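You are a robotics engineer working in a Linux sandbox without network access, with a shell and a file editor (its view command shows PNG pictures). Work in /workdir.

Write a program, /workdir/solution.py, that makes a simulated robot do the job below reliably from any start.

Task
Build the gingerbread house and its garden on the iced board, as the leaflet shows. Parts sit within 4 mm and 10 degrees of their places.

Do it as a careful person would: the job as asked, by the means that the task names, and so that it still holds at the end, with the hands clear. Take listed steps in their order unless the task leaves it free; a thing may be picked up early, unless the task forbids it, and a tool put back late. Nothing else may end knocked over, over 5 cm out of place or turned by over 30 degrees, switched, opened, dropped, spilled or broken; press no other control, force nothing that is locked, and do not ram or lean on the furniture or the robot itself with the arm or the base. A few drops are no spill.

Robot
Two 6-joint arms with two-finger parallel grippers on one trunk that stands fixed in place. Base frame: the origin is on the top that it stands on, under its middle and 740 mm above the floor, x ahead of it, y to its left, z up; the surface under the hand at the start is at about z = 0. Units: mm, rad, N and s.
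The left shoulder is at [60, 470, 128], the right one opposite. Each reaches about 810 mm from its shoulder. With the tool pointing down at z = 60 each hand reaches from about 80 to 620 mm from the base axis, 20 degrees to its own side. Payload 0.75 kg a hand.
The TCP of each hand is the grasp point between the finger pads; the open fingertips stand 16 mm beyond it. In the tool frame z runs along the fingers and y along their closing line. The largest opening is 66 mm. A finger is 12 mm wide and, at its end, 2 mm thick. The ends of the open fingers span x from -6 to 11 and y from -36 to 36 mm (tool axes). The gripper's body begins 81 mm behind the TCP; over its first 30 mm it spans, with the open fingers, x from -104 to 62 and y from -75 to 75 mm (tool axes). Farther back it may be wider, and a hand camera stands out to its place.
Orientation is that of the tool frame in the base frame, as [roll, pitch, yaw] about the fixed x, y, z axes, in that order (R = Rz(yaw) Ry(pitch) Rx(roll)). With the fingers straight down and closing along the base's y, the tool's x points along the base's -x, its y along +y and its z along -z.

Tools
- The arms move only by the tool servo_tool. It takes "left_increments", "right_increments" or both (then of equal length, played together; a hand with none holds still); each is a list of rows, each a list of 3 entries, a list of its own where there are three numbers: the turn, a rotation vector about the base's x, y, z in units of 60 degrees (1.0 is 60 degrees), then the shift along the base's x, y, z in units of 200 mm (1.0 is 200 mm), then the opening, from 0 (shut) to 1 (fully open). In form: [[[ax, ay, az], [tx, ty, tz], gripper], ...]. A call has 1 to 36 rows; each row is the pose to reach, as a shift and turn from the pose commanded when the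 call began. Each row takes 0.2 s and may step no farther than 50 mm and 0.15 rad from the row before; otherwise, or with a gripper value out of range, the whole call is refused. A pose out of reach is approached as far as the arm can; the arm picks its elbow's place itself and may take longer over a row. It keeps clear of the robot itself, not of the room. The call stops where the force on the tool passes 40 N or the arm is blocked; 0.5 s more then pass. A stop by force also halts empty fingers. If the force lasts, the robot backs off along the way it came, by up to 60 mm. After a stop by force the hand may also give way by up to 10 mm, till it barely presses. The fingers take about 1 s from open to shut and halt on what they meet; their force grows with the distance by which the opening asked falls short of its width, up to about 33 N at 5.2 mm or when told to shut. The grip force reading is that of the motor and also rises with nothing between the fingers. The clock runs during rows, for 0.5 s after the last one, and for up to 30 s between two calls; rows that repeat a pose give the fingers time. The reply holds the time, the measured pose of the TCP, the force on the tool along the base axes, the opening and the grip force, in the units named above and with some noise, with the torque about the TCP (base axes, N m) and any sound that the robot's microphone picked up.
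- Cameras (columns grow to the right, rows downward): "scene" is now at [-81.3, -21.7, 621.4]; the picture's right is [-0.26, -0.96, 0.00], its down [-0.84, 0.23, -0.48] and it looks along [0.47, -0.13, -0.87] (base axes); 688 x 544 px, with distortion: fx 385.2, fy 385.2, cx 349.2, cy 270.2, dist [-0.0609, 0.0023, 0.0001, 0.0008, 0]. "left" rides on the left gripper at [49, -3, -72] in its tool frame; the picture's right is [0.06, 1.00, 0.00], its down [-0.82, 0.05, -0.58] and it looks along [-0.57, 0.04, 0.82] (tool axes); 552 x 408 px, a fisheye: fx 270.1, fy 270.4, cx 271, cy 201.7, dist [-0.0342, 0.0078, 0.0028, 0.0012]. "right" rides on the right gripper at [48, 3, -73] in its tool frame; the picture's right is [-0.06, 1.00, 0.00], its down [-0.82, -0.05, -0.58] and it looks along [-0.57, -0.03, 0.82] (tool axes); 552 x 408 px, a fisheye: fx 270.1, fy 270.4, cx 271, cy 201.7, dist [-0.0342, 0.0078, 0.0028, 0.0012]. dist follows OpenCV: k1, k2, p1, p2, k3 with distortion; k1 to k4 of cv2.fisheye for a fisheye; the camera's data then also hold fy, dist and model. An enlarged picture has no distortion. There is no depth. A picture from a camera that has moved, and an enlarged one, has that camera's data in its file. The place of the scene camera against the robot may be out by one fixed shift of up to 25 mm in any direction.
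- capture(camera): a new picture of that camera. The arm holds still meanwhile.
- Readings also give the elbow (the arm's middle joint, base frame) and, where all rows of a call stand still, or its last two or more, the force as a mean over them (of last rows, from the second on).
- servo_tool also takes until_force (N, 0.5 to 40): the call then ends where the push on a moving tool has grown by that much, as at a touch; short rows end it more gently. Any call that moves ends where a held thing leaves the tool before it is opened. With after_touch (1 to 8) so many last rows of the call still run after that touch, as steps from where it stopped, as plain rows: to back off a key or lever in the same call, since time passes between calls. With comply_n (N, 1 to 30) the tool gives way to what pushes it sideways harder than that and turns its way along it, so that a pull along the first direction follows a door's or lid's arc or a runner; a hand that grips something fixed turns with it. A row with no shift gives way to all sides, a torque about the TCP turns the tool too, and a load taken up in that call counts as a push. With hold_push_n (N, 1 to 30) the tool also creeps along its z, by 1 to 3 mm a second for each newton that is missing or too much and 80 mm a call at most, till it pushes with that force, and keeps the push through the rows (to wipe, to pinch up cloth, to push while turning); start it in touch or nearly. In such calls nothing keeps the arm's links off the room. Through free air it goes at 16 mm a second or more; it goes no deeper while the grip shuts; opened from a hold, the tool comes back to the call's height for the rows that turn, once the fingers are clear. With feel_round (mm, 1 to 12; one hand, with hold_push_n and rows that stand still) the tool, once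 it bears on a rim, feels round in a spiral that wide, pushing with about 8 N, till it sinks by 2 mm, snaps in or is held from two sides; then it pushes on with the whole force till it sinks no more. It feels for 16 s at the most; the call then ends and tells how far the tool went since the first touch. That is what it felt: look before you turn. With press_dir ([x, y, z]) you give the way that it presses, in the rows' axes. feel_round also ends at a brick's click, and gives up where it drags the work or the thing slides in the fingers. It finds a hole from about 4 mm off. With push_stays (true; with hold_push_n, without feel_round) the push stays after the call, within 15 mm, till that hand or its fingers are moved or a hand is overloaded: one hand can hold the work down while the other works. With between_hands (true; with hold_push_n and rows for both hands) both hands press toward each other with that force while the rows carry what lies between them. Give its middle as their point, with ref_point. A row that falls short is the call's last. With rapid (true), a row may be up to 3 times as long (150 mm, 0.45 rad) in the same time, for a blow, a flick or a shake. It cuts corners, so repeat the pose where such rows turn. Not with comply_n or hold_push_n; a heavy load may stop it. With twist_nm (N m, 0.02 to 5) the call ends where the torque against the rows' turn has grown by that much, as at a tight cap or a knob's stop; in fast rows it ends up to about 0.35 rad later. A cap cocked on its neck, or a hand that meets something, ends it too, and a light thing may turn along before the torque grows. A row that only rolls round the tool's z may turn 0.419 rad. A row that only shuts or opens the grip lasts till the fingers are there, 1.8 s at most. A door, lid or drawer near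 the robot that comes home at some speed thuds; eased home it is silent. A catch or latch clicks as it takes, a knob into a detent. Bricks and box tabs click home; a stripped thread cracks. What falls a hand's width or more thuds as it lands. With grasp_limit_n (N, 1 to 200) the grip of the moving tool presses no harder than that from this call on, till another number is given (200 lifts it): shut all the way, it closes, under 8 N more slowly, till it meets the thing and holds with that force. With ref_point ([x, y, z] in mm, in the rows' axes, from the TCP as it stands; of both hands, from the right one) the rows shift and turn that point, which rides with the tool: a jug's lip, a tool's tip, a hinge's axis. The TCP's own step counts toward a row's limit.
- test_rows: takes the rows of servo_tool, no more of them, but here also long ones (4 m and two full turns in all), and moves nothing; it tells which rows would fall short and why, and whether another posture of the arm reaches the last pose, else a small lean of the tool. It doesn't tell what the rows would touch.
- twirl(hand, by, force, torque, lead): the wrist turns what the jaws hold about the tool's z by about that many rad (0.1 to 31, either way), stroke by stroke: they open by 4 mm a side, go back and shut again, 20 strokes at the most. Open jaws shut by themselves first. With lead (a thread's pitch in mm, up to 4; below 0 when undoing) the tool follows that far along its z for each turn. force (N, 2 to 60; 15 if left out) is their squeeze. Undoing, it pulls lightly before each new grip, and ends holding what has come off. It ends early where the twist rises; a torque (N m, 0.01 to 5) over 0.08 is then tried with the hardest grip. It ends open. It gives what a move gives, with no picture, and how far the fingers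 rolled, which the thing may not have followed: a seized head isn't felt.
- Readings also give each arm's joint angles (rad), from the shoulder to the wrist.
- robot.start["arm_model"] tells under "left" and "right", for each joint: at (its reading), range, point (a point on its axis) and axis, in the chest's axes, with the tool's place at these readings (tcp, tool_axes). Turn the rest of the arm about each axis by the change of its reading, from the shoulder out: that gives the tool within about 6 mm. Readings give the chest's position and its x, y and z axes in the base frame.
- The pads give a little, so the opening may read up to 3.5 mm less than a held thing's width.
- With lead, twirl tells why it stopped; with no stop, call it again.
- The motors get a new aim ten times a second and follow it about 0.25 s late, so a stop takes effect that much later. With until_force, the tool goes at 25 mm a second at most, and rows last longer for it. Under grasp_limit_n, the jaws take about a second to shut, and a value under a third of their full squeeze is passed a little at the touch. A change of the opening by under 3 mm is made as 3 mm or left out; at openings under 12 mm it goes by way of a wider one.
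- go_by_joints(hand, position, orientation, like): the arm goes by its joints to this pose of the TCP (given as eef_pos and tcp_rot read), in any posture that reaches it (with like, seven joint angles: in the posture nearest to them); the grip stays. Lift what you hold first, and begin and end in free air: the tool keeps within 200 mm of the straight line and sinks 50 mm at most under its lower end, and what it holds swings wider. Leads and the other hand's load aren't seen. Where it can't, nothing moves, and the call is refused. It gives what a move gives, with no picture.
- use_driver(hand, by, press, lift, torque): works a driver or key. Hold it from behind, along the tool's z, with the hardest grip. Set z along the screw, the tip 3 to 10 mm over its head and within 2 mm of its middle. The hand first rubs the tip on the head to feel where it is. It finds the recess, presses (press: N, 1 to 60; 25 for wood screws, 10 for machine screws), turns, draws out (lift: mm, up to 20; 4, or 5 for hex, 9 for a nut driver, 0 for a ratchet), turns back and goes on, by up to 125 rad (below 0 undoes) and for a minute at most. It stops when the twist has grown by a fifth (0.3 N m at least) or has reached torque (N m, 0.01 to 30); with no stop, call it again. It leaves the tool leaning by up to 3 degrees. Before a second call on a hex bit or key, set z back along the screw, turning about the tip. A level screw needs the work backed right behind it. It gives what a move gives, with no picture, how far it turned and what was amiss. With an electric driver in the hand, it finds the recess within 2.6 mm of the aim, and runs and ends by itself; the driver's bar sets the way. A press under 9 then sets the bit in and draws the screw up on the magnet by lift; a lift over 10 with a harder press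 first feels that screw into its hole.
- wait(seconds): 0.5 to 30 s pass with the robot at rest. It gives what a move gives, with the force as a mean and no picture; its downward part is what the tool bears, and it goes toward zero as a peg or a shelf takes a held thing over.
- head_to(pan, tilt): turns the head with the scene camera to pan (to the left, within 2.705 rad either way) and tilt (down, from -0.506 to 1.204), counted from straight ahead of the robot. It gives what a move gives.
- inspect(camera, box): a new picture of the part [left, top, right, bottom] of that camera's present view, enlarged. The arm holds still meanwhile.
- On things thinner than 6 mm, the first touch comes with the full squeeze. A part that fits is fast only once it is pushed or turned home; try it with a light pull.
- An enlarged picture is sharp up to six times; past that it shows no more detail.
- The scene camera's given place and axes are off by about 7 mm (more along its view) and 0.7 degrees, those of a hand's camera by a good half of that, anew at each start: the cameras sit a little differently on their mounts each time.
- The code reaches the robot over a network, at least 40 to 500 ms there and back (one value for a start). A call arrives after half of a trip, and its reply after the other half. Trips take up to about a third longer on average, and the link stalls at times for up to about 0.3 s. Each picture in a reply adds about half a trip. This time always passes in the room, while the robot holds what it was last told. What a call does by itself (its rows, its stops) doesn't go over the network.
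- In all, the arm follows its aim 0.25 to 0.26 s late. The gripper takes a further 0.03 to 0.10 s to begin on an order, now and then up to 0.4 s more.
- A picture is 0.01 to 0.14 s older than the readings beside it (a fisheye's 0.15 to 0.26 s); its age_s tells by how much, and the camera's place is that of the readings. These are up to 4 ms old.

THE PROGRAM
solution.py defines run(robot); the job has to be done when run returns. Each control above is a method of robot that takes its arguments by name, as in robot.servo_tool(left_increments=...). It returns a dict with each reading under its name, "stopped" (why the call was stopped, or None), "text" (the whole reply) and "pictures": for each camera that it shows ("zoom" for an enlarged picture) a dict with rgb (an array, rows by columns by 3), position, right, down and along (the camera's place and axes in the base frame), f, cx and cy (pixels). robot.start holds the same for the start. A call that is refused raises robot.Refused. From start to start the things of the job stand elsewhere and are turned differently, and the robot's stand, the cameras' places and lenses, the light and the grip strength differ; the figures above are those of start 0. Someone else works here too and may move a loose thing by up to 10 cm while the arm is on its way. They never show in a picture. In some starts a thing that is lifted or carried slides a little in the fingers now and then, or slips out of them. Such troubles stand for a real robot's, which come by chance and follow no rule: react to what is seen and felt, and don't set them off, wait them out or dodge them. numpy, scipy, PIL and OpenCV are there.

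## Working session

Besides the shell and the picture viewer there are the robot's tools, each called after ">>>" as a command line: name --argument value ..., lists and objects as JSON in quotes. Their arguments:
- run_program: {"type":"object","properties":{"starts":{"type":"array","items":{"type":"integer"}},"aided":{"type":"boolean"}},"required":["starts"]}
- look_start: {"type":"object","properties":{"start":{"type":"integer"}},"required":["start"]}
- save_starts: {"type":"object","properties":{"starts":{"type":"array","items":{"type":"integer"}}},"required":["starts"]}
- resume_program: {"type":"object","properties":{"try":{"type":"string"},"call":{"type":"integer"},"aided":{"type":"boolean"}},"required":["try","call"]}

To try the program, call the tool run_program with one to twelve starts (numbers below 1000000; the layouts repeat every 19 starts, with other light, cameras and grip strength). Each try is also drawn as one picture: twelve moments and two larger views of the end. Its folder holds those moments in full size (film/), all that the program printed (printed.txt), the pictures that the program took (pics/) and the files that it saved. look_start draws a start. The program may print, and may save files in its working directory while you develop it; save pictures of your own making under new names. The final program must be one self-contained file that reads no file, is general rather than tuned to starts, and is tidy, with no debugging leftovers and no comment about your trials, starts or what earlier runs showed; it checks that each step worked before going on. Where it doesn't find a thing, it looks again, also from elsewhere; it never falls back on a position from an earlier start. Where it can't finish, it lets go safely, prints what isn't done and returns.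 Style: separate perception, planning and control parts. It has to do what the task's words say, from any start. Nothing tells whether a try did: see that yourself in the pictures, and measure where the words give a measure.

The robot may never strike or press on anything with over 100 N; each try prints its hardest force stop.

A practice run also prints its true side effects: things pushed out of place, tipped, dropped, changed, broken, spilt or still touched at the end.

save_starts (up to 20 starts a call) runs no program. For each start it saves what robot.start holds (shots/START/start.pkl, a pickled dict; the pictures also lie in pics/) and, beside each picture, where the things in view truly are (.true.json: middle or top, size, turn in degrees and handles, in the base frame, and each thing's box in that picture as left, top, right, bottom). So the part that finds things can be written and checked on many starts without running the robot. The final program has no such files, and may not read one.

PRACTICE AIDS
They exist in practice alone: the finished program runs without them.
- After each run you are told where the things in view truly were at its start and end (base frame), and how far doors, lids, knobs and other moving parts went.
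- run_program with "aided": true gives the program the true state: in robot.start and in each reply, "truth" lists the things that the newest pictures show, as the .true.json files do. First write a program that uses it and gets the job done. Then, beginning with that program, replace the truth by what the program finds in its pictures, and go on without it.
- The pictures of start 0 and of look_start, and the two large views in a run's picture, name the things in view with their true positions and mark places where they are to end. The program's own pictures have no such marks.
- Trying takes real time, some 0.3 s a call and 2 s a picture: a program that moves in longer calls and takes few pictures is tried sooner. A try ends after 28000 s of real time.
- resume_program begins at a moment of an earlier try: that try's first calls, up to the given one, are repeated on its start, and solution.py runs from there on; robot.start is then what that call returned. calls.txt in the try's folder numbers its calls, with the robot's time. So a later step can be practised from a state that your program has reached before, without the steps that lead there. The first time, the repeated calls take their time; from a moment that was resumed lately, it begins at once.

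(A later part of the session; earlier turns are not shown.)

```bash
cd /workdir && cat dev/devlog.py; cat build.sh lg.sh show.py dev/ed.py; ls runs | tail; ls runs/017_start0 runs/017_start0/* | head -60
```

```text
import time as _time, pickle as _pickle, os as _os, traceback as _tb
np.set_printoptions(suppress=True, linewidth=220, precision=1)
_S = dict(n=0, t0=_time.time(), robot=None, steps=0)
def _fmt(a):
    if isinstance(a, (float, np.floating)): return '%.2f' % a
    return str(a)
def _w(line):
    with open('log.txt', 'a') as f: f.write(line + '\n')
def _draw(fit, view):
    im = np.ascontiguousarray(view.rgb[:, :, ::-1].astype(np.uint8))
    for o, found, w in fit.matches:
        if o.view is view:
            px = view.project(apply(o.body.world, o.points))[0]; e = misfit(o, found, [])[0]
            for p, ee, ww in zip(px, e, w):
                c = (0, 255, 0) if ww > 0 and abs(ee) < 1.5 else (0, 160, 255) if ww > 0 else (255, 0, 255)
                cv2.circle(im, (int(p[0] * 8), int(p[1] * 8)), 8, c, -1, cv2.LINE_AA, 3)
    return cv2.resize(im, (int(im.shape[1] * 544 / im.shape[0]), 544))
def _true(part):
    T = _S['robot'].truth; job = _S.get('job')
    b = [t for t in T if 'board' in t['name']]; c = [t for t in T if t['name'].endswith(part.name) or part.name + ' ' in t['name']]
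    if b and job: _S['off'] = np.r_[np.array(b[0]['centre'])[:2] - job.scene.board.centre[:2], 0]
    if not c or 'off' not in _S: return ''
    t = min(c, key=lambda t: np.linalg.norm(np.array(t['centre']) - part.centre - _S['off']))
    e = (part.centre + _S['off'] - t['centre']) @ part.world[:3, :3]
    return ' ERR %s tilt %.0f/%s' % (e.round(1), np.degrees(np.arccos(min(part.world[2, 2], 1))), t['tilt'])
def LOG(tag, *a, fit=None, arm=None, job=None, part=None):
    R = _S['robot']
    if tag == 'move':
        with open('moves.pkl', 'ab') as f: _pickle.dump((R.n, *a), f)
        return
    if tag == 'shot':
        _os.makedirs('shots', exist_ok=True)
        with open('shots/%03d.pkl' % (_S['n'] + 1), 'wb') as f: _P(f).dump((*a, R.truth))
        return
    line = '%4d c%d %s ' % (_time.time() - _S['t0'], R.n, tag) + ' '.join(map(_fmt, a))
    if arm is not None: line += ' corr ' + str(between(arm.model.tool(arm.joints), arm.tool.pose) / np.repeat([1, DEG], 3))
    if fit is not None:
        _S['n'] += 1
        line += ' #%d ' % _S['n'] + ' | '.join(' '.join('%d/%d' % fit.support(t, v) for t in ts[:4]) for v, ts in fit.sights)
        _os.makedirs('fits', exist_ok=True)
        cv2.imwrite('fits/%03d.jpg' % _S['n'], np.hstack([_draw(fit, v) for v, _ in fit.sights]), [1, 85])
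    if part is not None and R.truth: line += _true(part)
    if job is not None:
        _S['job'] = job
        _S['steps'] += 1
        _os.makedirs('state', exist_ok=True)
        with open('state/%d.pkl' % R.n, 'wb') as f: _P(f).dump(job)
        if _S['steps'] > DEV.get('steps', 999): _w(line); raise _Done
    _w(line)
class _Done(Exception): pass
class _P(_pickle.Pickler):
    def persistent_id(s, o):
        if o is _S['robot']: return 'robot'
        if isinstance(o, Shape): return next(k for k, v in SHAPES.items() if v is o)
        if isinstance(o, type) and globals().get(o.__name__) is o: return 'class ' + o.__name__
        if o is cv2: return 'cv2'
        if o is cv2.fisheye: return 'fisheye'
    def reducer_override(s, o):
        if isinstance(o, View): return View, (dict(f=o.f, cx=o.middle[0], cy=o.middle[1], rgb=o.rgb.astype(np.uint8)), o.camera, o.cast, o.mount)
        if isinstance(o, np.ndarray) and o.shape == tuple(Heights.SIZE) and o.dtype == np.float32: return np.asarray, (o.astype(np.int16), np.dtype('float32'))
        return NotImplemented
_vi = View.__init__
def _vi2(s, p, c, cast, m=None): _vi(s, p, c, cast, m); s.cast = cast
View.__init__ = _vi2
class _U(_pickle.Unpickler):
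    def persistent_load(s, k):
        if k.startswith('class '): return globals()[k[6:]]
        return {'robot': _S['robot'], 'cv2': cv2, 'fisheye': cv2.fisheye}.get(k) or SHAPES[k]
class _Robot:
    def __init__(s, r): s.r = r; s.n = DEV.get('call', 0); s.start = r.start; s.Refused = r.Refused; s.spent = 0; s.truth = {}
    def __getattr__(s, name):
        def call(**k):
            t = _time.time()
            try: r = getattr(s.r, name)(**k)
            finally: s.n += 1; s.spent += _time.time() - t
            extra = [l for l in r['text'].split('\n') if not l.startswith(('left', 'right', 'time_s', 'chest', 'head pan')) and name in ('servo_tool', 'go_by_joints') and l.strip()]
            if r.get('stopped') or extra: _w('     c%d !! %s %s' % (s.n, r.get('stopped'), ' / '.join(extra)[:300]))
            if 'truth' in r:
                s.truth = r['truth']
                with open('truth.pkl', 'ab') as f: _pickle.dump((s.n, r['truth']), f)
            return r
        return call
_run, _print = run, print
def print(*a): _w('     PRINT ' + ' '.join(map(str, a))); _print(*a)
def run(robot):
    R = _S['robot'] = _Robot(robot)
    try:
        if 'resume' in DEV:
            job = _U(open('/workdir/runs/%s/state/%d.pkl' % (DEV['resume'], DEV['call']), 'rb')).load()
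            DEV.get('then', lambda job: print(job.build()))(job)
        else: DEV.get('run', _run)(R)
    except _Done: pass
    except Exception: _w(_tb.format_exc()); raise
    finally: print('real %.0f s, robot calls %.0f s, cpu %.0f s' % (_time.time() - _S['t0'], R.spent, _time.process_time()))
#!/bin/bash
# usage: build.sh final | build.sh "dict(...)" [extra.py]
cd /workdir
if [ "$1" = final ]; then cat src/[0-9]*.py | grep -v '^ *LOG(' > solution.py
else (cat src/[0-9]*.py dev/devlog.py $2; echo "DEV = ${1:-dict()}") > solution.py; fi
python -c "import solution"
#!/bin/bash
# lg.sh run from to
awk -v a=${2:-0} -v b=${3:-99999} '{ if ($2 ~ /^c[0-9]+$/) c=substr($2,2)+0; if (c>=a && c<=b) print }' /workdir/runs/$1/log.txt | grep -v " calibrate \| learn \| align \|   seek " | sed -e 's/^ *[0-9]* c/c/' -e 's/  */ /g' -e 's/\[ /[/g' -e 's/ \]/]/g' | cut -c1-${4:-200}
import sys,glob,cv2,numpy as np
d=glob.glob('/workdir/runs/'+sys.argv[1]+'*')[0] if '_' not in sys.argv[1] else '/workdir/runs/'+sys.argv[1]
sc=float(sys.argv[2]); ims=[]
for n in sys.argv[3:]:
    im=cv2.imread(f'{d}/fits/{int(n):03d}.jpg'); im=cv2.resize(im,None,fx=sc,fy=sc,interpolation=cv2.INTER_AREA)
    cv2.putText(im,n,(4,18),0,.6,(0,255,255),2); ims.append(im)
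rows=[[]]
for im in ims:
    if sum(i.shape[1] for i in rows[-1])+im.shape[1]>1560 and rows[-1]: rows.append([])
    rows[-1].append(im)
rows=[np.hstack(r) for r in rows]; W=max(r.shape[1] for r in rows)
cv2.imwrite('/workdir/v/a.png',np.vstack([np.pad(r,((0,0),(0,W-r.shape[1]),(0,0))) for r in rows]))
def sub(f,a,b,n=1):
    f='/workdir/'+f; s=open(f).read(); assert s.count(a)>=1,(f,a); assert n==0 or s.count(a)==n,(f,a,s.count(a)); open(f,'w').write(s.replace(a,b))
def cut(f,a,b,new):
    f='/workdir/'+f; s=open(f).read(); i=s.index(a); j=s.index(b,i) if b else len(s); open(f,'w').write(s[:i]+new+s[j:])
H,SH,KI,VI,SE,PL,EY,CO,JO=('src/%s.py'%n for n in '00_head 10_shapes 20_kinematics 30_vision 35_search 40_planning 55_eye 60_control 70_job'.split())
014_start0
014_start1
014_start4
014_start7
015_start1
016_start4
017_start0
017_start1
017_start4
017_start7
runs/017_start0/calls.txt
runs/017_start0/film.png
runs/017_start0/log.txt
runs/017_start0/moves.pkl
runs/017_start0/printed.txt
runs/017_start0/solution.py
runs/017_start0/truth.pkl

runs/017_start0:
calls.txt
film
film.png
fits
log.txt
moves.pkl
pics
printed.txt
shots
solution.py
state
truth.pkl

runs/017_start0/film:
00_0s.png
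01_21s.png
02_66s.png
03_96s.png
04_142s.png
05_181s.png
06_259s.png
07_338s.png
08_475s.png
09_595s.png
10_790s.png
11_849s.png

runs/017_start0/fits:
001.jpg
002.jpg
003.jpg
004.jpg
005.jpg
006.jpg
007.jpg
008.jpg
009.jpg
010.jpg
011.jpg
012.jpg
013.jpg
014.jpg
015.jpg
016.jpg
017.jpg
018.jpg
019.jpg
020.jpg
021.jpg
022.jpg
023.jpg
```

```bash
cd /workdir && ./lg.sh 017_start0 0 9999 190 | grep -v "examine\|  board\|width" | tail -n +5 | cut -c1-190 | head -190
```

```text
c64 confirm window gable True [0. 0.3 0.1 0.4 0. 0.] #33 364/379
c66 locate window gable True [0.1 -0.2 -0. 0.1 0. -0.1] corr [0.2 -0.1 -0.3 0. -0. 0.] #34 41/43 ERR [-1.1 -3. -0.9] tilt 1/0
c67 settle left [-0.7 -0.6 1.5 0.2 -0. -0.1]
c68 gripped window gable 5.90 6.00 [-0.6 -0.5 2.4 0.2 0.1 -0.1]
c72 board [0.1 0.2 -0.1 0.1 -0. 0.] corr [-0.7 -0.5 0.1 0.2 -0.2 0.] #35 315/505 | 382/407
c72 locate window gable True [0.6 -0.2 -0.8 -0. -0.1 -0.1] corr [-0.7 -0. 0.5 0.4 -0.3 0.1] #36 61/76 | 313/326 0/0 1/9 ERR [1.5 1.5 -2.2] tilt 0/0
c75 board [-0.1 0.1 -0.1 0. 0. -0.] corr [-0.3 0.4 -0.2 0.1 -0.1 0.1] #37 311/511 | 393/425
c75 locate window gable True [-0.7 0.2 0.6 0.1 0.1 0.1] corr [-0.4 0.7 0.2 0.2 -0.1 0.1] #38 59/86 | 275/324 0/0 1/10 ERR [1. 0.7 -0.8] tilt 0/1
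c75 settle left [-0.6 -0.1 -0. -0.1 0.1 -0.]
c76 lowered window gable [-1.1 0.1 -2.3 -0.1 0.1 0.1]
c77 lowered window gable [-1.1 0.1 -1.4 -0.1 0.2 -0.]
c81 board [0. 0. -0. 0. 0. 0.] corr [-0.6 0.4 0.4 0.1 -0.1 0.] #39 360/526 | 426/443
c81 locate window gable True [-0.3 0.4 -0.3 0.4 -0.1 -0.] corr [-0.4 0.7 0.3 0.2 -0.2 0.] #40 71/90 | 292/387 0/0 10/15 ERR [1.3 0.8 -1.2] tilt 0/0
c81 placed window gable [-0.3 0.4 -0.3 0.4 -0.1 -0.]
c83 step left wall
c83 plan left wall right seat 0.28 [9.1 0. 42.8 -0. -2.6 -0.] 40
c84 confirm wall True [0.1 0.1 0.1 0.5 0.1 0.] #41 140/159
c86 locate wall True [-0.2 1.6 0. 1. 0. 0.] corr [-0.1 -0.4 0. 0.1 -0. 0.] #42 113/160 ERR [-0.6 -1.1 -1.2] tilt 2/0
c87 settle right [-1.2 -0.3 1.2 -0. -0.3 -0.]
c88 gripped wall 5.90 6.00 [-0.1 -1. 3.4 0. 0.4 -0.2]
c92 board [-0.1 -0.2 0.1 -0.1 -0. -0.] corr [-0.8 0.1 -0.1 -0. -0.2 0.2] #43 114/157 | 551/568
c92 locate wall True [-1.1 -0.7 0.5 -0.7 0.1 0.2] corr [-0.4 -0.1 0.6 -0. -0.4 0.1] #44 93/139 | 120/125 39/40 69/75 ERR [1.6 -0.5 -1.4] tilt 1/0
c95 board [-0. 0. -0.1 0. -0. 0.] corr [0.1 0.2 -0.4 0.1 -0.2 0.] #45 145/356 | 456/501
c95 locate wall True [0.4 0.5 0.1 0.7 -0.4 0.] corr [0.3 0.5 0. 0.2 -0.4 0.1] #46 63/91 | 55/84 6/43 69/80 ERR [1.1 0.5 -0.2] tilt 0/0
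c96 settle right [0.4 -0.5 1. 0.1 -0.2 0.]
c97 lowered wall [-0.7 0.1 -0. 0. 0. 0.]
c98 lowered wall [-0.9 -0.1 0.6 -0. 0.1 0.1]
c102 board [-0. 0.1 0. -0. -0. 0.] corr [-0.3 0. 0.7 0.1 -0.1 0.1] #47 249/335 | 539/588
c102 locate wall True [-1. 0.2 -0. 1.1 0. -0.1] corr [-0.1 -0.1 0.8 0.1 -0.2 0.] #48 79/111 | 83/116 96/96 68/80 ERR [0.5 -0. -1.2] tilt 1/0
c102 placed wall [-1. 0.2 -0. 1.1 0. -0.1]
c104 step right wall
c104 plan right wall right seat 0.80 [31.1 0. 54.8 -0. -2.6 -0.] 30
c105 confirm wall True [0.1 0.4 0. 0.9 0.1 0.1] #49 147/170
c107 locate wall True [0. 1.5 0. 0.8 0. -0.1] corr [-0.1 -0.4 0.1 0.1 -0. 0.] #50 107/167 ERR [-0.7 -1.1 -1.1] tilt 2/0
c109 settle right [-1.6 0.8 0.6 -0.2 -0.1 0.1]
c110 gripped wall 5.30 6.00 [-0.8 0.7 0.1 -0.1 0. 0.2]
c114 board [-0. -0. 0.1 0. 0. -0.] corr [-0.7 0.2 0.8 0. -0.1 0.2] #51 213/269 | 517/629
c114 locate wall True [-0. -0.5 1.3 -0.4 0.1 0.1] corr [-0.2 -0.3 1.1 -0. -0.2 0.] #52 156/170 | 165/184 52/53 64/70 ERR [1.2 -0.3 -1.8] tilt 0/0
c117 board [-0.1 -0.1 -0.1 0. 0. -0.] corr [0. -0.1 0.1 0. -0.1 -0.] #53 254/382 | 498/547
c117 locate wall True [-0.3 0.1 -0.6 0.1 0.4 -0.1] corr [0.2 0.2 0.4 0.1 -0.3 0.1] #54 60/76 | 74/171 56/64 34/80 ERR [-0.3 -0.5 -0.1] tilt 1/0
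c118 settle right [1.1 -0.4 0.2 -0.1 0.2 0.1]
c119 lowered wall [0.7 -0.4 -0.8 0.2 -0.1 -0.]
c120 lowered wall [-0. -0.9 -0.3 -0.1 0.1 0.]
c124 board [-0. 0.2 0.1 -0. 0. -0.] corr [-0.2 -0.2 0.6 0. -0.1 0.1] #55 304/457 | 552/600
c124 locate wall True [0.1 -0.3 0.1 0.7 0. 0.1] corr [0.1 -0. 0.9 0.1 -0.4 0.2] #56 58/127 | 94/163 86/86 76/76 ERR [-0.2 -0.4 -1.] tilt 1/0
c124 placed wall [0.1 -0.3 0.1 0.7 0. 0.1]
c126 step door gable
c126 plan door gable left seat 0.49 [-6.1 0. 93.9 0. 2.4 0.] 40
c127 confirm door gable True [-0. 1.4 0.1 0.2 -0. -0.] #57 312/378
c129 locate door gable False [-11. -0.8 0. -0.7 -0. -0.4] corr [-0. -0. 0.3 0. -0. 0.] #58 9/240 ERR [-12.2 -2.3 -0.9] tilt 0/0
 PRINT door gable: the door gable isn't where it was
c131 step door gable
c131 plan door gable left seat 0.49 [-10.7 -0. 90. 3. 0. 1.1] 40
c132 confirm door gable True [0. 0. 0. 0. 0. 0.] #59 316/379
c134 locate door gable True [0.2 -0. -0. -0.3 0. 0.] corr [0.1 -0. -0.2 0. 0. 0.] #60 54/56 ERR [-1. -1.8 -1.] tilt 0/0
c135 settle left [-0.7 0.9 1.1 -0.1 -0. -0.1]
c136 gripped door gable 5.90 6.00 [-1.5 0.8 1.9 -0.1 0.1 -0.1]
c140 board [0.1 -0.2 -0. 0. -0. -0.] corr [-1.2 -0.1 -0.1 0.1 -0.3 -0.] #61 110/125 | 405/474
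c140 locate door gable True [0.6 0.8 0.3 0.7 -0.5 0.1] corr [0. 0.4 0.5 0.2 -0.6 -0.1] #62 58/71 | 311/334 2/14 32/54 ERR [-0.3 0.8 -1.7] tilt 0/0
c143 board [-0.1 0.1 0. 0. 0. -0.] corr [-0.1 0.1 0.2 0. -0.1 0.] #63 159/358 | 223/330
c143 locate door gable True [-1.2 -0.6 -0.1 -0.5 0.5 -0.1] corr [-0.5 1. 0.6 0.4 -0. 0.2] #64 57/70 | 230/295 15/17 44/49 ERR [-0.2 -0.1 -0.8] tilt 0/1
c144 settle left [-0.1 0.3 -1.6 0. 0.2 0.]
c145 lowered door gable [1.3 -0.6 4.4 0.2 -0.2 -0.2]
 PRINT door gable: the door gable didn't go home
c148 step door gable
c148 plan door gable left seat 0.49 [-10. 0.1 87.5 2.9 0. 1.1] 40
c151 board [0.1 -0.1 -0. 0. -0. 0.] corr [-1.1 -0.6 -0.3 0.2 -0.3 0.] #65 115/131 | 407/488
c151 locate door gable True [0.9 -0.2 -0. -0.1 -0.5 -0.] corr [-0.1 0.3 0.6 0.4 -0.5 -0.] #66 50/60 | 313/338 5/14 31/54 ERR [-0.2 0.5 -1.9] tilt 0/1
c154 board [0. 0. -0. 0. -0. 0.] corr [-0.4 0.2 0. 0. -0.1 -0.] #67 161/369 | 227/332
c154 locate door gable True [-1. 0.1 0. 0. 0.4 -0.] corr [-0.3 0.8 0.4 0.2 -0.2 0.] #68 61/68 | 237/291 16/17 44/52 ERR [-0.6 -0.1 -0.4] tilt 0/1
c155 settle left [-0.5 0.7 0.1 -0. -0.1 0.3]
c156 lowered door gable [-1.2 -1.4 -3.8 -0.4 0.5 -0.2]
c157 lowered door gable [0. -0. 0.7 0.1 -0.1 -0.1]
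c161 board [0. -0. -0. 0. 0. -0.] corr [-0.5 0.1 0.5 0. -0.2 -0.] #69 190/310 | 266/357
c161 locate door gable True [0.3 0.9 -0.2 0.3 -0. 0.1] corr [0.1 0.5 0.6 0.1 -0.3 -0.] #70 84/104 | 255/376 33/34 46/52 ERR [0. 0.2 -1.2] tilt 0/0
c161 placed door gable [0.3 0.9 -0.2 0.3 -0. 0.1]
c163 step left roof
c163 plan left roof right seat 0.14 [-2.5 -0.7 25.9 -0.4 2.7 0.1] 30
c164 confirm roof True [0. -0. -0.1 0. 0. -0.] #71 880/911
c166 locate roof True [0.3 -0.8 0. -0. 0. -0.1] corr [0.3 0.3 0.6 -0.1 -0.1 0.1] #72 733/855 ERR [-1.2 1.3 -0.1] tilt 0/0
c167 settle right [1.4 -0.8 -0.2 -0.1 0.1 0.2]
c168 gripped roof 16.80 18 [1.8 -0.8 0.2 -0. 0.1 0.1]
c172 board [0.1 -0.1 0.1 -0.1 -0. -0.] corr [-0.5 0.2 0.3 -0. -0.2 0.] #73 118/120 | 320/362
c172 locate roof True [1.5 -0. -0.8 -0.4 -1.1 -0.6] corr [-1.1 1. 0.8 0.1 -0. 0.4] #74 550/649 | 538/691 29/51 10/30 ERR [2.3 1.3 -0.1] tilt 39/40
c175 board [-0.1 0.1 0. 0. -0. 0.] corr [-0.4 0. 0.1 -0. -0.1 -0.] #75 140/240 | 215/300
c175 locate roof True [0.1 -0. -0.2 -0.1 0.1 -0.1] corr [-0.7 0.3 0.7 0. 0. 0.] #76 526/645 | 445/631 5/38 3/22 ERR [1.6 1.3 -0.2] tilt 40/41
c176 settle right [0. -0.6 -0.4 -0.1 0. 0.2]
c177 lowered roof [-0.1 0.8 0.2 0. 0. -0.1]
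c178 lowered roof [1.1 0.9 -0.7 0.2 0. -0.3]
c182 board [0. 0.1 0. -0. -0. -0.] corr [-0.4 -0. 0.6 -0. -0.2 -0.1] #77 202/279 | 262/350
c182 locate roof True [-0.4 0.9 0.7 0.2 -0.2 -0.3] corr [-0.3 -0.2 0.9 -0.1 -0.3 -0.] #78 715/802 | 740/787 65/68 28/32 ERR [1. 0.5 0.3] tilt 40/40
c182 placed roof [-0.4 0.9 0.7 0.2 -0.2 -0.3]
c184 agreement board 0.75 0.83
c185 confirm board True [0.1 -0.3 0. -0. 0. -0.] #79 486/512 0/0 19/53 176/241
c185 step right roof
c185 plan right roof left seat 0.13 [-2.5 0. 25.9 0. 2.7 0.] 30
c186 confirm roof True [0.1 -0. -0.1 0. 0. 0.] #80 875/905
c188 locate roof True [-0.1 1. -0. 0. 0. 0.] corr [-0.1 -0.2 -0. 0.1 -0.1 -0.] #81 792/859 ERR [-1.3 3.9 -0.2] tilt 0/0
c189 settle left [0.2 -0.6 -1.4 -0.1 0.2 -0.1]
c190 gripped roof 16.20 18 [0.4 -0.8 -0.6 0.1 0.1 -0.1]
c194 board [-0.1 0.2 -0. 0. 0. 0.] corr [-1.1 0.2 0.4 0.1 -0.4 -0.1] #82 186/227 | 257/314
c194 locate roof True [2.1 0.2 -1.7 1.3 -0.9 0.7] corr [0.5 -1.5 -0. -0.3 -0.6 -0.2] #83 495/622 | 414/538 0/0 6/25 ERR [0.7 -2.1 -1.4] tilt 38/40
c197 board [-0.1 0.1 -0. 0. 0. -0.] corr [-0.1 -0. 0. 0.2 -0.1 0.] #84 165/203 | 193/238
c197 locate roof True [0.2 -0.1 -0.1 -0.3 -0.2 -0.2] corr [0.8 -1.2 -0.2 -0.2 -0.2 -0.1] #85 510/622 | 346/486 0/0 0/0 ERR [1.3 -1.7 -2.3] tilt 41/42
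c198 settle left [0.7 0.2 -1.3 0.1 -0.1 -0.1]
c199 lowered roof [0.3 -1.1 -0.8 0.1 0.1 -0.2]
c200 lowered roof [-0.1 -1.7 -0.7 -0. 0.1 -0.]
c204 board [0. 0. -0. -0. 0. 0.] corr [0. 0.1 0.1 0.1 -0.1 -0.] #86 237/291 | 186/233
c204 locate roof True [-0.5 -0.3 0.6 -0.1 -0.1 0.2] corr [0.2 0.2 0.4 0.2 -0.2 0.] #87 721/795 | 614/670 0/0 6/24 ERR [0.6 0.2 0.] tilt 40/40
c204 placed roof [-0.5 -0.3 0.6 -0.1 -0.1 0.2]
c206 step chimney
c206 plan chimney left seat 0.71 [-6.1 0. 39.9 0. 2.4 0.] 30
c207 confirm chimney True [-0. -0. 0. 0. 0. 0.] #88 116/160
c210 locate chimney True [-0.4 0.6 0. 0. -0. 0.3] corr [0. -0.2 0.2 0.1 0. -0.1] #89 167/201 ERR [0.1 2.6 0.] tilt 0/0
c211 settle left [0.4 0.2 0.7 0.3 0. -0.2]
c212 gripped chimney 20.80 23.80 [1.1 0.4 2.1 0.2 -0.1 -0.1]
c216 board [0.1 -0.2 0. 0. -0. -0.] corr [0.7 -0.8 0.8 0.3 0.1 -0.1] #90 265/277 | 319/326
c216 locate chimney True [0.4 0.7 0.8 0.5 0.2 0.5] corr [-0. 0. 0.1 0.5 0.2 -0.3] #91 82/105 | 62/102 41/67 0/9 ERR [0.7 0.3 -1.8] tilt 0/1
c219 board [0. 0. -0.1 0. -0. 0.] corr [-0.2 -0.1 -0. 0. -0.1 0.] #92 1/3 | 197/242
c219 locate chimney True [3.6 -0.5 -1. -0.1 -0.9 -0.1] corr [0.6 -1.4 0.3 -0. -0.1 0.1] #93 85/89 | 13/53 34/55 16/18 ERR [3.5 -0.5 -0.4] tilt 1/0
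c220 settle left [-0.3 0.1 -2.7 -0.1 0.2 0.1]
c221 lowered chimney [-0. 1.4 0.9 -0.2 -0.2 0.1]
c222 lowered chimney [1.5 1.1 1.4 -0. -0.6 0.4]
c226 board [-0. 0. -0. -0. -0. 0.] corr [0.1 -0.4 0.1 0.1 0. -0.] #94 2/4 | 197/245
c226 locate chimney True [0.2 2.1 2.6 -0.4 0.7 -0.6] corr [0.4 0. 1.1 0.2 0.3 -0.1] #95 121/147 | 45/50 32/70 3/19 ERR [0.8 0.5 -1.] tilt 1/0
c226 placed chimney [0.2 2.1 2.6 -0.4 0.7 -0.6]
c228 step chimney
c228 plan chimney right seat 0.00 [3. 0. 41. 0. 3.1 0.] 30
c229 confirm chimney True [-0.1 -0.5 -0.1 -0.4 -0.6 0.6] #96 91/95
c231 locate chimney True [-0.3 -0.2 0.8 0.4 0.2 0.1] corr [-0. 0. 0.4 -0. -0. 0.] #97 120/154 ERR [0.2 -0.2 -0.3] tilt 1/0
c232 settle right [-0.7 -0.3 0.6 -0. -0.1 0.2]
c233 gripped chimney 20.80 23.80 [-0.5 -0.2 2.6 -0. -0.3 0.3]
c238 board [-0.1 -0. -0. -0. -0. 0.] corr [-0. 0.3 0.3 -0.1 -0.1 0.1] #98 166/208 | 199/243
c238 locate chimney False [0.6 -0.1 -0.1 -0.1 -0.6 0.1] corr [0.1 0.7 0.5 0. -0.1 0.1] #99 49/91 | 11/17 0/0 33/42 ERR [-0.5 0. -0.4] tilt 0/0
 PRINT chimney: the chimney isn't seen in the fingers
c240 step chimney
c240 plan chimney right seat 0.00 [3.4 0. 38.5 0. 3.1 0.] 30
c243 board [0. -0. 0. 0. 0. -0.] corr [-0.9 0.3 -0.1 -0.1 -0.3 -0.1] #100 88/97 | 193/243
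c243 locate chimney True [-0. -0.4 0.4 -0.6 -0. -0.7] corr [0.5 -0.3 0.8 -0.4 -0.7 0.1] #101 47/86 | 22/28 33/42 0/0 ERR [0.3 0.6 0.5] tilt 1/0
c246 board [0.1 0.1 -0.1 -0. -0. -0.] corr [-0.4 0.1 -0.1 -0.1 -0.1 -0.] #102 22/29 | 194/248
c246 locate chimney True [0.5 0.1 -0.2 -0.1 -0.5 0.4] corr [0.2 -0.7 0.8 -0.4 -0.3 0.] #103 51/89 | 15/20 22/33 0/0 ERR [0.4 -0.5 0.8] tilt 0/0
c248 settle right [0.7 0.5 1.1 0. 0. -0.1]
c249 lowered chimney [1. 0.1 -0.5 0.2 -0. -0.2]
c250 lowered chimney [0.4 -0.1 1.3 0.2 0.1 -0.1]
c254 board [-0. -0.1 -0. 0. 0. 0.] corr [-0.2 0.3 -0.1 -0.1 -0.1 -0.1] #104 31/141 | 211/266
c254 locate chimney True [-0.1 -0. 3. -1.1 0.1 0.] corr [0.6 0. 0.6 -0.2 -0.3 0.] #105 39/158 | 68/73 58/65 0/0 ERR [0.3 -0.4 -0.7] tilt 1/0
c254 placed chimney [-0.1 -0. 3. -1.1 0.1 0.]
c256 step left tree
c256 plan left tree right seat 0.00 [3. 0. 69. 0. 3.1 0.] 40
c257 confirm tree True [0.1 -0. 0.1 0.2 -0. -0.5] #106 242/250
c259 locate tree True [-0.5 -0.5 0. 0.1 -0. 1.5] corr [-0.1 0.1 0.1 -0. -0. 0.] #107 86/153 ERR [-1.9 1.7 -0.9] tilt 0/0
c260 settle right [-0.1 0. 0.5 0.1 0.1 -0.1]
c261 gripped tree 5.60 6.00 [-0.2 0.3 0.9 -0.1 -0. -0.4]
c265 board [0. 0. 0.1 -0. -0. -0.] corr [-0.5 0.7 0.3 -0.2 -0.3 0.] #108 341/354 | 373/466
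c265 locate tree True [0.4 -0.4 -1.1 -0.2 0.3 0.2] corr [-0.1 0.2 0.5 -0.4 -0.5 -0.] #109 55/141 | 305/317 8/29 0/9 ERR [1.1 2.2 -1.9] tilt 0/0
c268 board [0. 0. -0. 0. 0. 0.1] corr [-0.3 0.5 -0.2 -0.1 -0.1 -0.] #110 257/279 | 220/250
c268 locate tree True [0. 0.1 -0.6 0.1 -0.1 0.2] corr [-0.2 0.4 -0.1 -0.1 -0.2 -0.] #111 52/138 | 248/282 0/15 0/0 ERR [0.4 1.3 -0.7] tilt 0/0
c270 settle right [0.4 0.4 -0.6 0.1 -0. -0.1]
c271 lowered tree [0.3 -0.9 0.4 -0.1 -0. 0.]
c272 lowered tree [0.9 -1.2 -0.6 -0.1 -0. 0.1]
c276 board [0. 0.2 0.1 -0. 0. -0.] corr [-0.3 0.2 0.5 -0.1 -0.3 -0.] #112 345/375 | 295/313
c276 locate tree True [1. -0.8 0.2 0. -0.1 -0.1] corr [-0.1 0.2 0.8 -0.1 -0.4 -0.] #113 104/231 | 301/316 21/21 7/7 ERR [0.9 1.5 -1.] tilt 0/0
c276 placed tree [1. -0.8 0.2 0. -0.1 -0.1]
c278 step right tree
c278 plan right tree right seat 0.00 [3. 0. 69. 0. 3.1 0.] 40
c279 confirm tree True [0.2 -0.1 0.1 0.1 -0.1 -0.5] #114 297/300
c281 locate tree True [-0.7 -0.3 0. 0.4 0. 1.2] corr [-0.1 0. 0.1 -0. -0. 0.] #115 99/160 ERR [-2.1 1.8 -0.9] tilt 1/0
c282 settle right [-0.1 -0.1 0.7 -0.2 -0. -0.2]
c283 gripped tree 6.30 6.00 [-0.3 -0.7 2. 0.1 -0.2 -0.3]
c288 board [-0.1 -0.1 0. -0. 0. 0.] corr [-0. 0.3 0.3 -0.1 -0.2 0.2] #116 507/612 | 258/331
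c288 locate tree True [0.5 -0.1 0.1 -0.3 0.4 0.3] corr [-0.1 0.8 0.5 -0. -0.2 0.2] #117 94/130 | 278/288 0/0 20/35 ERR [-0.2 1. -0.5] tilt 0/0
c291 board [0.1 0. -0. -0. 0.1 -0.] corr [0.5 0.3 -0.3 -0.1 -0.2 -0.1] #118 426/445 | 137/160
c291 locate tree True [0. 0.4 -2.1 0.4 0.3 -0.1] corr [0.6 0.5 -0.1 0.1 -0.3 -0.1] #119 64/127 | 153/204 0/0 0/0 ERR [0. 0.8 -0.2] tilt 1/1
c291 settle right [-0.9 1. -1. 0.6 0.2 -0.1]
c292 lowered tree [-0.4 -0.1 -1.1 0.2 0.2 -0.2]
c293 lowered tree [-1.1 -0. -0.4 -0. 0.1 0.1]
c297 board [0. -0.1 -0. 0. 0.1 -0.] corr [0.3 0.4 0.6 -0.1 -0.3 0.] #120 442/469 | 198/206
c297 locate tree True [-0.4 -0.1 0.4 -0.1 -0. 0.1] corr [0.4 0.2 0.8 -0.1 -0.3 0.] #121 65/154 | 297/311 0/0 8/9 ERR [-0.6 1.2 -0.9] tilt 0/0
c297 placed tree [-0.4 -0.1 0.4 -0.1 -0. 0.1]
c299 step snowman
c299 plan snowman right seat 0.04 [-0.1 0.2 27.3 -2.4 1.8 0.3] 45
c300 confirm snowman True [-0. 0. 0. -0. 0. -0.7] #122 142/149
c302 locate snowman True [0.1 0.7 0. -0. -0. -0.6] corr [0.3 0.1 0.5 -0. -0.2 0.] #123 164/223 ERR [1.9 -0.7 -0.4] tilt 0/0
c303 settle right [-0.3 1.3 -0.6 -0.2 0.2 -0.2]
c304 gripped snowman 24.10 25 [0.1 1.6 0.6 -0.3 -0. -0.2]
c308 board [0. -0.1 -0. 0. -0. -0.] corr [-0.5 0.2 0.3 -0.1 -0.1 0.1] #124 491/511 | 301/308
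c308 locate snowman True [0.2 -0.2 0.4 -0.2 -0.3 -0.2] corr [-0.6 -0.7 0.6 -0.3 -0. 0.2] #125 22/50 | 70/92 47/59 45/50 ERR [-0. 1.3 0.9] tilt 0/0
c311 board [-0.1 0.1 -0. -0. 0. 0.1] corr [-0.2 0.4 0.3 -0.1 -0.1 -0.] #126 333/400 | 188/237
c311 locate snowman True [-0. 0.6 -0.7 -0.2 -0.2 -0.4] corr [-0.2 0.3 0.3 -0.2 -0.1 -0.] #127 74/134 | 38/44 3/33 16/26 ERR [0.1 1.2 0.3] tilt 0/1
c313 settle right [-1.1 -0.2 -1. 0.1 0.3 -0.]
```

```bash
cd /workdir && ./lg.sh 017_start0 313 9999 190 | grep -v "examine\|  board\|width\| board \[" | cut -c1-190 | head -90; cat runs/017_start0/printed.txt | tail -30 | cut -c1-300
```

```text
c313 settle right [-1.1 -0.2 -1. 0.1 0.3 -0.]
c314 lowered snowman [0. 0.7 -2.8 0.3 0.2 -0.1]
c315 lowered snowman [1.1 -0. 0.8 -0.2 -0.3 0.2]
c319 locate snowman True [1.2 -0.3 1.5 0. -0.2 -1.] corr [-0. 0.1 0.8 -0.2 -0.1 0.] #129 121/195 | 97/105 32/70 7/59 ERR [0.4 0.4 -0.1] tilt 0/0
c319 placed snowman [1.2 -0.3 1.5 0. -0.2 -1.]
c321 step man
c321 plan man right seat 0.00 [3. 0. 66. 0. 3.1 0.] 30
c322 confirm man True [0.1 -0.1 0. -0.2 -0. -0.5] #130 118/136
c324 locate man True [-0.5 -1.1 -0. -0. 0.1 0.6] corr [-0.1 0.2 -0.2 -0. -0.1 0.] #131 104/164 ERR [-0.9 1.5 -0.5] tilt 0/0
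c325 settle right [-0.8 0. 0.7 0.1 -0.3 -0.3]
c326 gripped man 5.90 6.00 [-1. -0.3 2.7 0. -0.3 -0.1]
c331 locate man True [0.2 -0.2 0.8 0. 0.4 0.2] corr [-0.3 0.5 0.3 0.1 0. 0.1] #133 83/106 | 141/149 0/0 31/45 ERR [0.2 -0.9 -0.1] tilt 0/0
c334 locate man True [0.2 -0.1 -0.7 -0. 0.2 -0.] corr [0.1 0.6 -0.1 0.2 -0. 0.] #135 48/94 | 101/128 0/0 4/27 ERR [0.3 -0.8 -0.] tilt 0/0
c334 settle right [-0.4 -0.1 -1.2 -0.2 0.3 0.3]
c335 lowered man [0.1 1.6 -0.7 0.3 0.1 0.2]
c336 lowered man [-0.7 1.3 -0. 0.2 0.1 -0.2]
c340 locate man True [-1. 1.2 0.4 0.8 -0.2 0.4] corr [-0. 0. 0.7 -0. 0. 0.] #137 82/144 | 97/120 0/3 36/45 ERR [0.5 -1. -0.4] tilt 1/0
c340 placed man [-1. 1.2 0.4 0.8 -0.2 0.4]
c342 step left red gumdrop
c342 plan left red gumdrop right seat 0.94 [5.4 5.4 22.9 2.4 1. -1.1] 30
c343 confirm red gumdrop True [0.1 0.1 -0. -0. -0. 0.2] #138 52/52
c345 locate red gumdrop True [-1.1 0.8 -0. 0. -0. -0.6] corr [-0.5 0.7 -0.8 -0.1 -0.1 0.1] #139 90/98 ERR [2.7 -1.5 -0.7] tilt 0/0
c346 settle right [-0.2 -0.5 -0.3 0.1 -0.2 0.]
c347 gripped red gumdrop 16.20 17.80 [0.3 -0.5 1.3 0.3 -0.2 0.]
c352 locate red gumdrop True [0.3 0.6 0.4 0.1 0.2 0.2] corr [0.1 -0.1 0.9 -0.5 -0.1 0.3] #141 11/34 | 40/40 60/70 70/77 ERR [-0.2 0.5 0.] tilt 7/7
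c355 locate red gumdrop False [-0.2 -0.1 0.2 -0.5 -0.4 -0.] corr [-0.1 0.4 0.3 -0.2 -0.2 0.1] #143 20/71 | 0/0 15/30 33/52 ERR [-0.2 1.5 0.9] tilt 1/0
 PRINT left red gumdrop: the red gumdrop isn't seen in the fingers
c358 step left red gumdrop
c358 plan left red gumdrop right seat 0.94 [4.5 4.3 21.4 2.4 1. -1.1] 30
c362 locate red gumdrop True [-0.2 -0.1 0. -0.2 -0.2 0.2] corr [-0.4 -0.6 0.8 -0.7 -0.1 0.5] #145 11/36 | 40/41 57/68 70/74 ERR [-0.8 0. 0.7] tilt 7/7
c365 locate red gumdrop False [-0.2 -0.2 0.2 -0.6 -0.3 -0.1] corr [0. 0.2 0.6 -0.2 -0.2 0.1] #147 24/68 | 0/0 5/30 33/53 ERR [-0.1 0.4 1.1] tilt 0/0
 PRINT left red gumdrop: the red gumdrop isn't seen in the fingers
c368 step left red gumdrop
c368 plan left red gumdrop right seat 0.94 [4.8 4.4 21.3 2.4 1. -1.1] 30
c372 locate red gumdrop True [0.1 0.1 0.2 -0.1 -0.1 0.2] corr [-0.2 -0.6 1.1 -0.6 -0.1 0.3] #149 13/38 | 42/42 58/68 69/77 ERR [-0.2 1. -0.1] tilt 7/7
c375 locate red gumdrop False [-0.1 -0.2 0.1 -0.9 -0.5 -0.1] corr [-0. 0.2 0.3 -0.2 -0.1 0.1] #151 26/74 | 0/0 7/30 35/53 ERR [-0.2 0.7 0.9] tilt 1/0
 PRINT left red gumdrop: the red gumdrop isn't seen in the fingers
c378 step left red gumdrop
c378 plan left red gumdrop right seat 0.93 [4.7 4.2 21.2 2.4 1. -1.1] 30
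c382 locate red gumdrop True [0. -0.1 0. -0.2 -0.3 0.] corr [-0.4 -0.5 1. -0.5 0. 0.4] #153 16/41 | 42/43 59/69 70/76 ERR [-0.5 0.8 0.6] tilt 7/7
c385 locate red gumdrop False [-0.2 -0.1 0.2 -0.6 -0.4 -0.] corr [0. 0.3 0.6 -0.2 -0.2 0.] #155 27/68 | 0/0 4/30 31/49 ERR [-0.3 0.7 1.2] tilt 0/1
 PRINT left red gumdrop: the red gumdrop isn't seen in the fingers
c388 step left red gumdrop
c388 plan left red gumdrop right seat 1.45 [4.8 4.3 21.1 2.4 1. -1.1] 30
c392 locate red gumdrop True [0.1 0. 0.1 -0.1 -0.2 0.2] corr [-0.2 -0.3 1. -0.5 0. 0.3] #157 17/39 | 40/43 65/71 69/78 ERR [0. 0.5 0.4] tilt 7/7
c395 locate red gumdrop False [-0.2 -0.1 0.1 -0.5 -0.3 -0.] corr [-0.1 0.3 0.5 -0.2 -0.2 0.] #159 24/72 | 0/0 5/31 32/50 ERR [0.6 0.6 1.6] tilt 0/1
 PRINT left red gumdrop: the red gumdrop isn't seen in the fingers
c398 step left red gumdrop
c398 plan left red gumdrop right seat 1.45 [4.8 4.2 21. 2.4 1. -1.1] 30
c402 locate red gumdrop True [-0.2 -0.1 -0. 0. 0. 0.2] corr [-0.1 -0.8 1.1 -0.6 0. 0.4] #161 14/40 | 43/44 59/68 65/75 ERR [-0.4 0.7 0.4] tilt 7/7
c405 locate red gumdrop False [-0.2 -0.2 0.2 -0.6 -0.4 -0.] corr [-0.1 0.4 0.3 -0.3 -0.2 0.1] #163 26/72 | 0/0 3/29 32/52 ERR [0.4 0.5 1.] tilt 0/1
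 PRINT left red gumdrop: the red gumdrop isn't seen in the fingers
c408 step left red gumdrop
c408 plan left red gumdrop right seat 1.45 [5. 4.3 21.1 2.4 1. -1.1] 30
c412 locate red gumdrop True [0.3 0.2 0.2 0. -0.1 0.2] corr [0.1 -0.7 0.8 -0.5 -0.1 0.3] #165 13/38 | 41/41 61/71 73/77 ERR [-0.2 1.1 -0.1] tilt 6/7
c415 locate red gumdrop False [-0.2 -0.2 0.1 -0.7 -0.4 -0.] corr [-0.2 0.4 0.3 -0.2 -0.2 0.] #167 26/69 | 0/0 6/29 28/51 ERR [0.1 1.5 1.6] tilt 0/1
 PRINT left red gumdrop: the red gumdrop isn't seen in the fingers
 PRINT Not done: left red gumdrop, right red gumdrop, left yellow gumdrop, right yellow gumdrop, left green gumdrop, right green gumdrop, left fence, right fence
 PRINT real 1229 s, robot calls 1123 s, cpu 108 s
door gable: the door gable isn't where it was
door gable: the door gable didn't go home
chimney: the chimney isn't seen in the fingers
left red gumdrop: the red gumdrop isn't seen in the fingers
left red gumdrop: the red gumdrop isn't seen in the fingers
left red gumdrop: the red gumdrop isn't seen in the fingers
left red gumdrop: the red gumdrop isn't seen in the fingers
left red gumdrop: the red gumdrop isn't seen in the fingers
left red gumdrop: the red gumdrop isn't seen in the fingers
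left red gumdrop: the red gumdrop isn't seen in the fingers
Not done: left red gumdrop, right red gumdrop, left yellow gumdrop, right yellow gumdrop, left green gumdrop, right green gumdrop, left fence, right fence
real 1229 s, robot calls 1123 s, cpu 108 s
```

```bash
cd /workdir && ./lg.sh 017_start7 150 9999 190 | grep -v "examine\|width" | cut -c1-190 | head -70
```

```text
c151 board [0.1 0. 0.1 -0. 0. -0.] corr [-0.2 -0.1 1.2 0.1 -0.2 -0.] #66 341/444 | 512/611
c151 locate door gable True [0. -0. -0.4 0.2 0. 0.1] corr [0.2 0.4 0.9 0.3 -0.3 -0.] #67 109/224 | 290/360 0/0 26/44 ERR [0.3 0.4 -1.4] tilt 0/0
c151 placed door gable [0. -0. -0.4 0.2 0. 0.1]
c153 step left roof
c153 plan left roof left seat 0.14 [8. 0. 23.3 -0. -2.7 -0.] 30
c154 confirm roof True [0. 0. 0.1 0. 0. 0.] #68 864/920
c156 locate roof True [-0.1 -0.6 -0. 0. 0. 0.] corr [0.2 -0. -0.4 0.1 0. 0.] #69 599/631 ERR [-0.8 -3.4 0.1] tilt 0/0
c157 settle left [0.2 -0.8 -1. -0. -0.1 0.1]
c158 gripped roof 16.30 18 [0.1 0.2 1.1 -0. 0. 0.]
c162 board [-0.2 0.3 0. -0. -0. -0.1] corr [-0.6 -0.7 0.8 0.1 -0.3 -0.2] #70 332/369 | 229/302
c162 locate roof True [0.5 0.4 0.4 -1.2 0.9 0.5] corr [0.6 0.6 -0. 0.3 -0.6 -0.3] #71 133/235 | 576/676 32/43 6/19 ERR [-0.4 -0.7 0.6] tilt 40/40
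c165 board [0.1 -0.5 -0. 0.1 0. 0.] corr [-0.7 0.3 0.1 0.1 -0.1 0.1] #72 356/402 | 311/437
c165 locate roof True [-0.9 -0.1 -1. -0.3 0.2 0.7] corr [0.7 -0.2 0.1 0. -0.6 0.1] #73 112/213 | 507/632 13/42 6/12 ERR [-0.9 -0.5 -0.2] tilt 40/41
c167 settle left [1.1 0.7 -0.3 -0.1 -0.2 -0.1]
c168 lowered roof [0.5 0.4 -0.1 -0. -0.1 -0.]
c169 lowered roof [1.2 1. 1.1 0.1 -0.2 -0.1]
c173 board [-0. 0. 0. 0. 0. 0.] corr [-0.4 -0.4 1.1 0. -0.2 0.1] #74 397/457 | 329/462
c173 locate roof True [0.5 0.9 1.3 0.4 0.1 0.4] corr [-0.1 -0.3 1. 0. -0.3 0.1] #75 473/525 | 694/774 37/51 14/24 ERR [-0.2 -1.1 0.4] tilt 40/40
c173 placed roof [0.5 0.9 1.3 0.4 0.1 0.4]
c175 step right roof
c175 plan right roof left seat 0.77 [-5.4 -5.4 24.7 -0.9 2.2 0.4] 30
c176 confirm roof True [0. 0.1 0.1 0. -0. -0.] #76 869/914
c178 locate roof True [-0.8 0.4 -0. 0. 0. 0.2] corr [-0.4 -0.6 0.1 0.1 -0.1 -0.1] #77 509/666 ERR [-0.2 3.7 0.1] tilt 0/0
c179 settle left [-0.4 0.3 -0.6 -0. -0.1 0.1]
c180 gripped roof 16.60 18 [0.2 0.5 -0.3 -0.1 0. 0.]
c185 board [-0.2 0.7 0.1 -0. 0. 0.1] corr [-0.3 -0.3 0.5 0.1 -0.3 0.2] #78 445/447 | 407/458
c185 locate roof True [0.6 1.1 0.5 0.1 -0.1 -0.1] corr [-0.1 1.3 0.7 0.3 -0.3 0.] #79 505/652 | 149/197 0/0 0/0 ERR [-0.1 0.8 -0.] tilt 40/40
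c188 board [0.2 -0.8 -0. 0.1 0. -0.] corr [-0.9 0.1 -0.6 0.2 -0.1 -0.] #80 267/314 | 252/291
c188 locate roof True [0.7 0.4 -0.4 0.3 -0.1 0.] corr [0.7 0.3 -1. 0.2 -0.8 -0.4] #81 296/377 | 69/96 0/0 0/0 ERR [-0.3 1.1 1.] tilt 39/40
c189 settle left [0.7 0.1 -0.5 0.1 0. 0.1]
c190 lowered roof [0.1 -0.5 -0.1 -0.1 -0.3 -0.2]
c191 lowered roof [-0.4 -0.1 2.8 0.2 -0.6 -0.2]
 PRINT right roof: the roof didn't go home
c194 step right roof
c194 plan right roof left seat 0.87 [-6.8 -7. 24.8 -0.9 2.2 0.4] 30
c197 board [-0. 0.1 0. 0.1 0. -0.] corr [0.6 1.9 0.4 -0.1 0.1 -0.] #82 441/463 | 374/426
c197 locate roof True [0.9 0.7 0.1 2.3 -4.1 -0.9] corr [-0.1 1.2 0.5 -0.2 0.3 0.1] #83 366/433 | 124/170 0/0 0/0 ERR [-0.3 2.8 -0.7] tilt 37/37
c200 board [-0. 0. -0.1 -0. 0. 0.] corr [-0.1 0.4 -1.1 0.1 -0. 0.] #84 281/341 | 216/274
c200 locate roof True [-0.1 -0.1 0. -0. 0.2 -0.1] corr [0.3 0.6 -1.2 0.1 -0.1 -0.1] #85 346/426 | 80/140 0/0 0/0 ERR [-0.8 1.4 0.6] tilt 40/40
c200 settle left [1.1 -0.8 2.3 0.3 -0.4 -0.4]
c201 lowered roof [1.4 -0.1 1.9 0. -0.4 0.2]
c202 lowered roof [0.6 -0.6 2.6 0.2 -0.6 0.3]
 PRINT right roof: the left arm can't reach on from here
c205 agreement board 0.70 0.76
c206 confirm board True [-0.4 0.1 -0.1 -0.1 -0.4 -0.1] #86 584/628 0/0 0/0 105/162
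c206 agreement roof 0.54 None
c207 confirm roof False [-0.3 -11. -0.3 -1.6 0.2 1.] #87 49/794
c211 step right roof
 PRINT right roof: no roof is to be seen
c216 step right roof
 PRINT right roof: no roof is to be seen
c221 step right roof
 PRINT right roof: no roof is to be seen
c226 step right roof
 PRINT right roof: no roof is to be seen
c231 step right roof
 PRINT right roof: no roof is to be seen
 PRINT Not done: right roof, chimney, left tree, right tree, snowman, man, left red gumdrop, right red gumdrop, left yellow gumdrop, right yellow gumdrop, left green gumdrop, right green gum
 PRINT real 607 s, robot calls 539 s, cpu 69 s
```

```bash
cd /workdir && python show.py 017_start0 0.75 143 58 93 99
```

```text
(no output)
```

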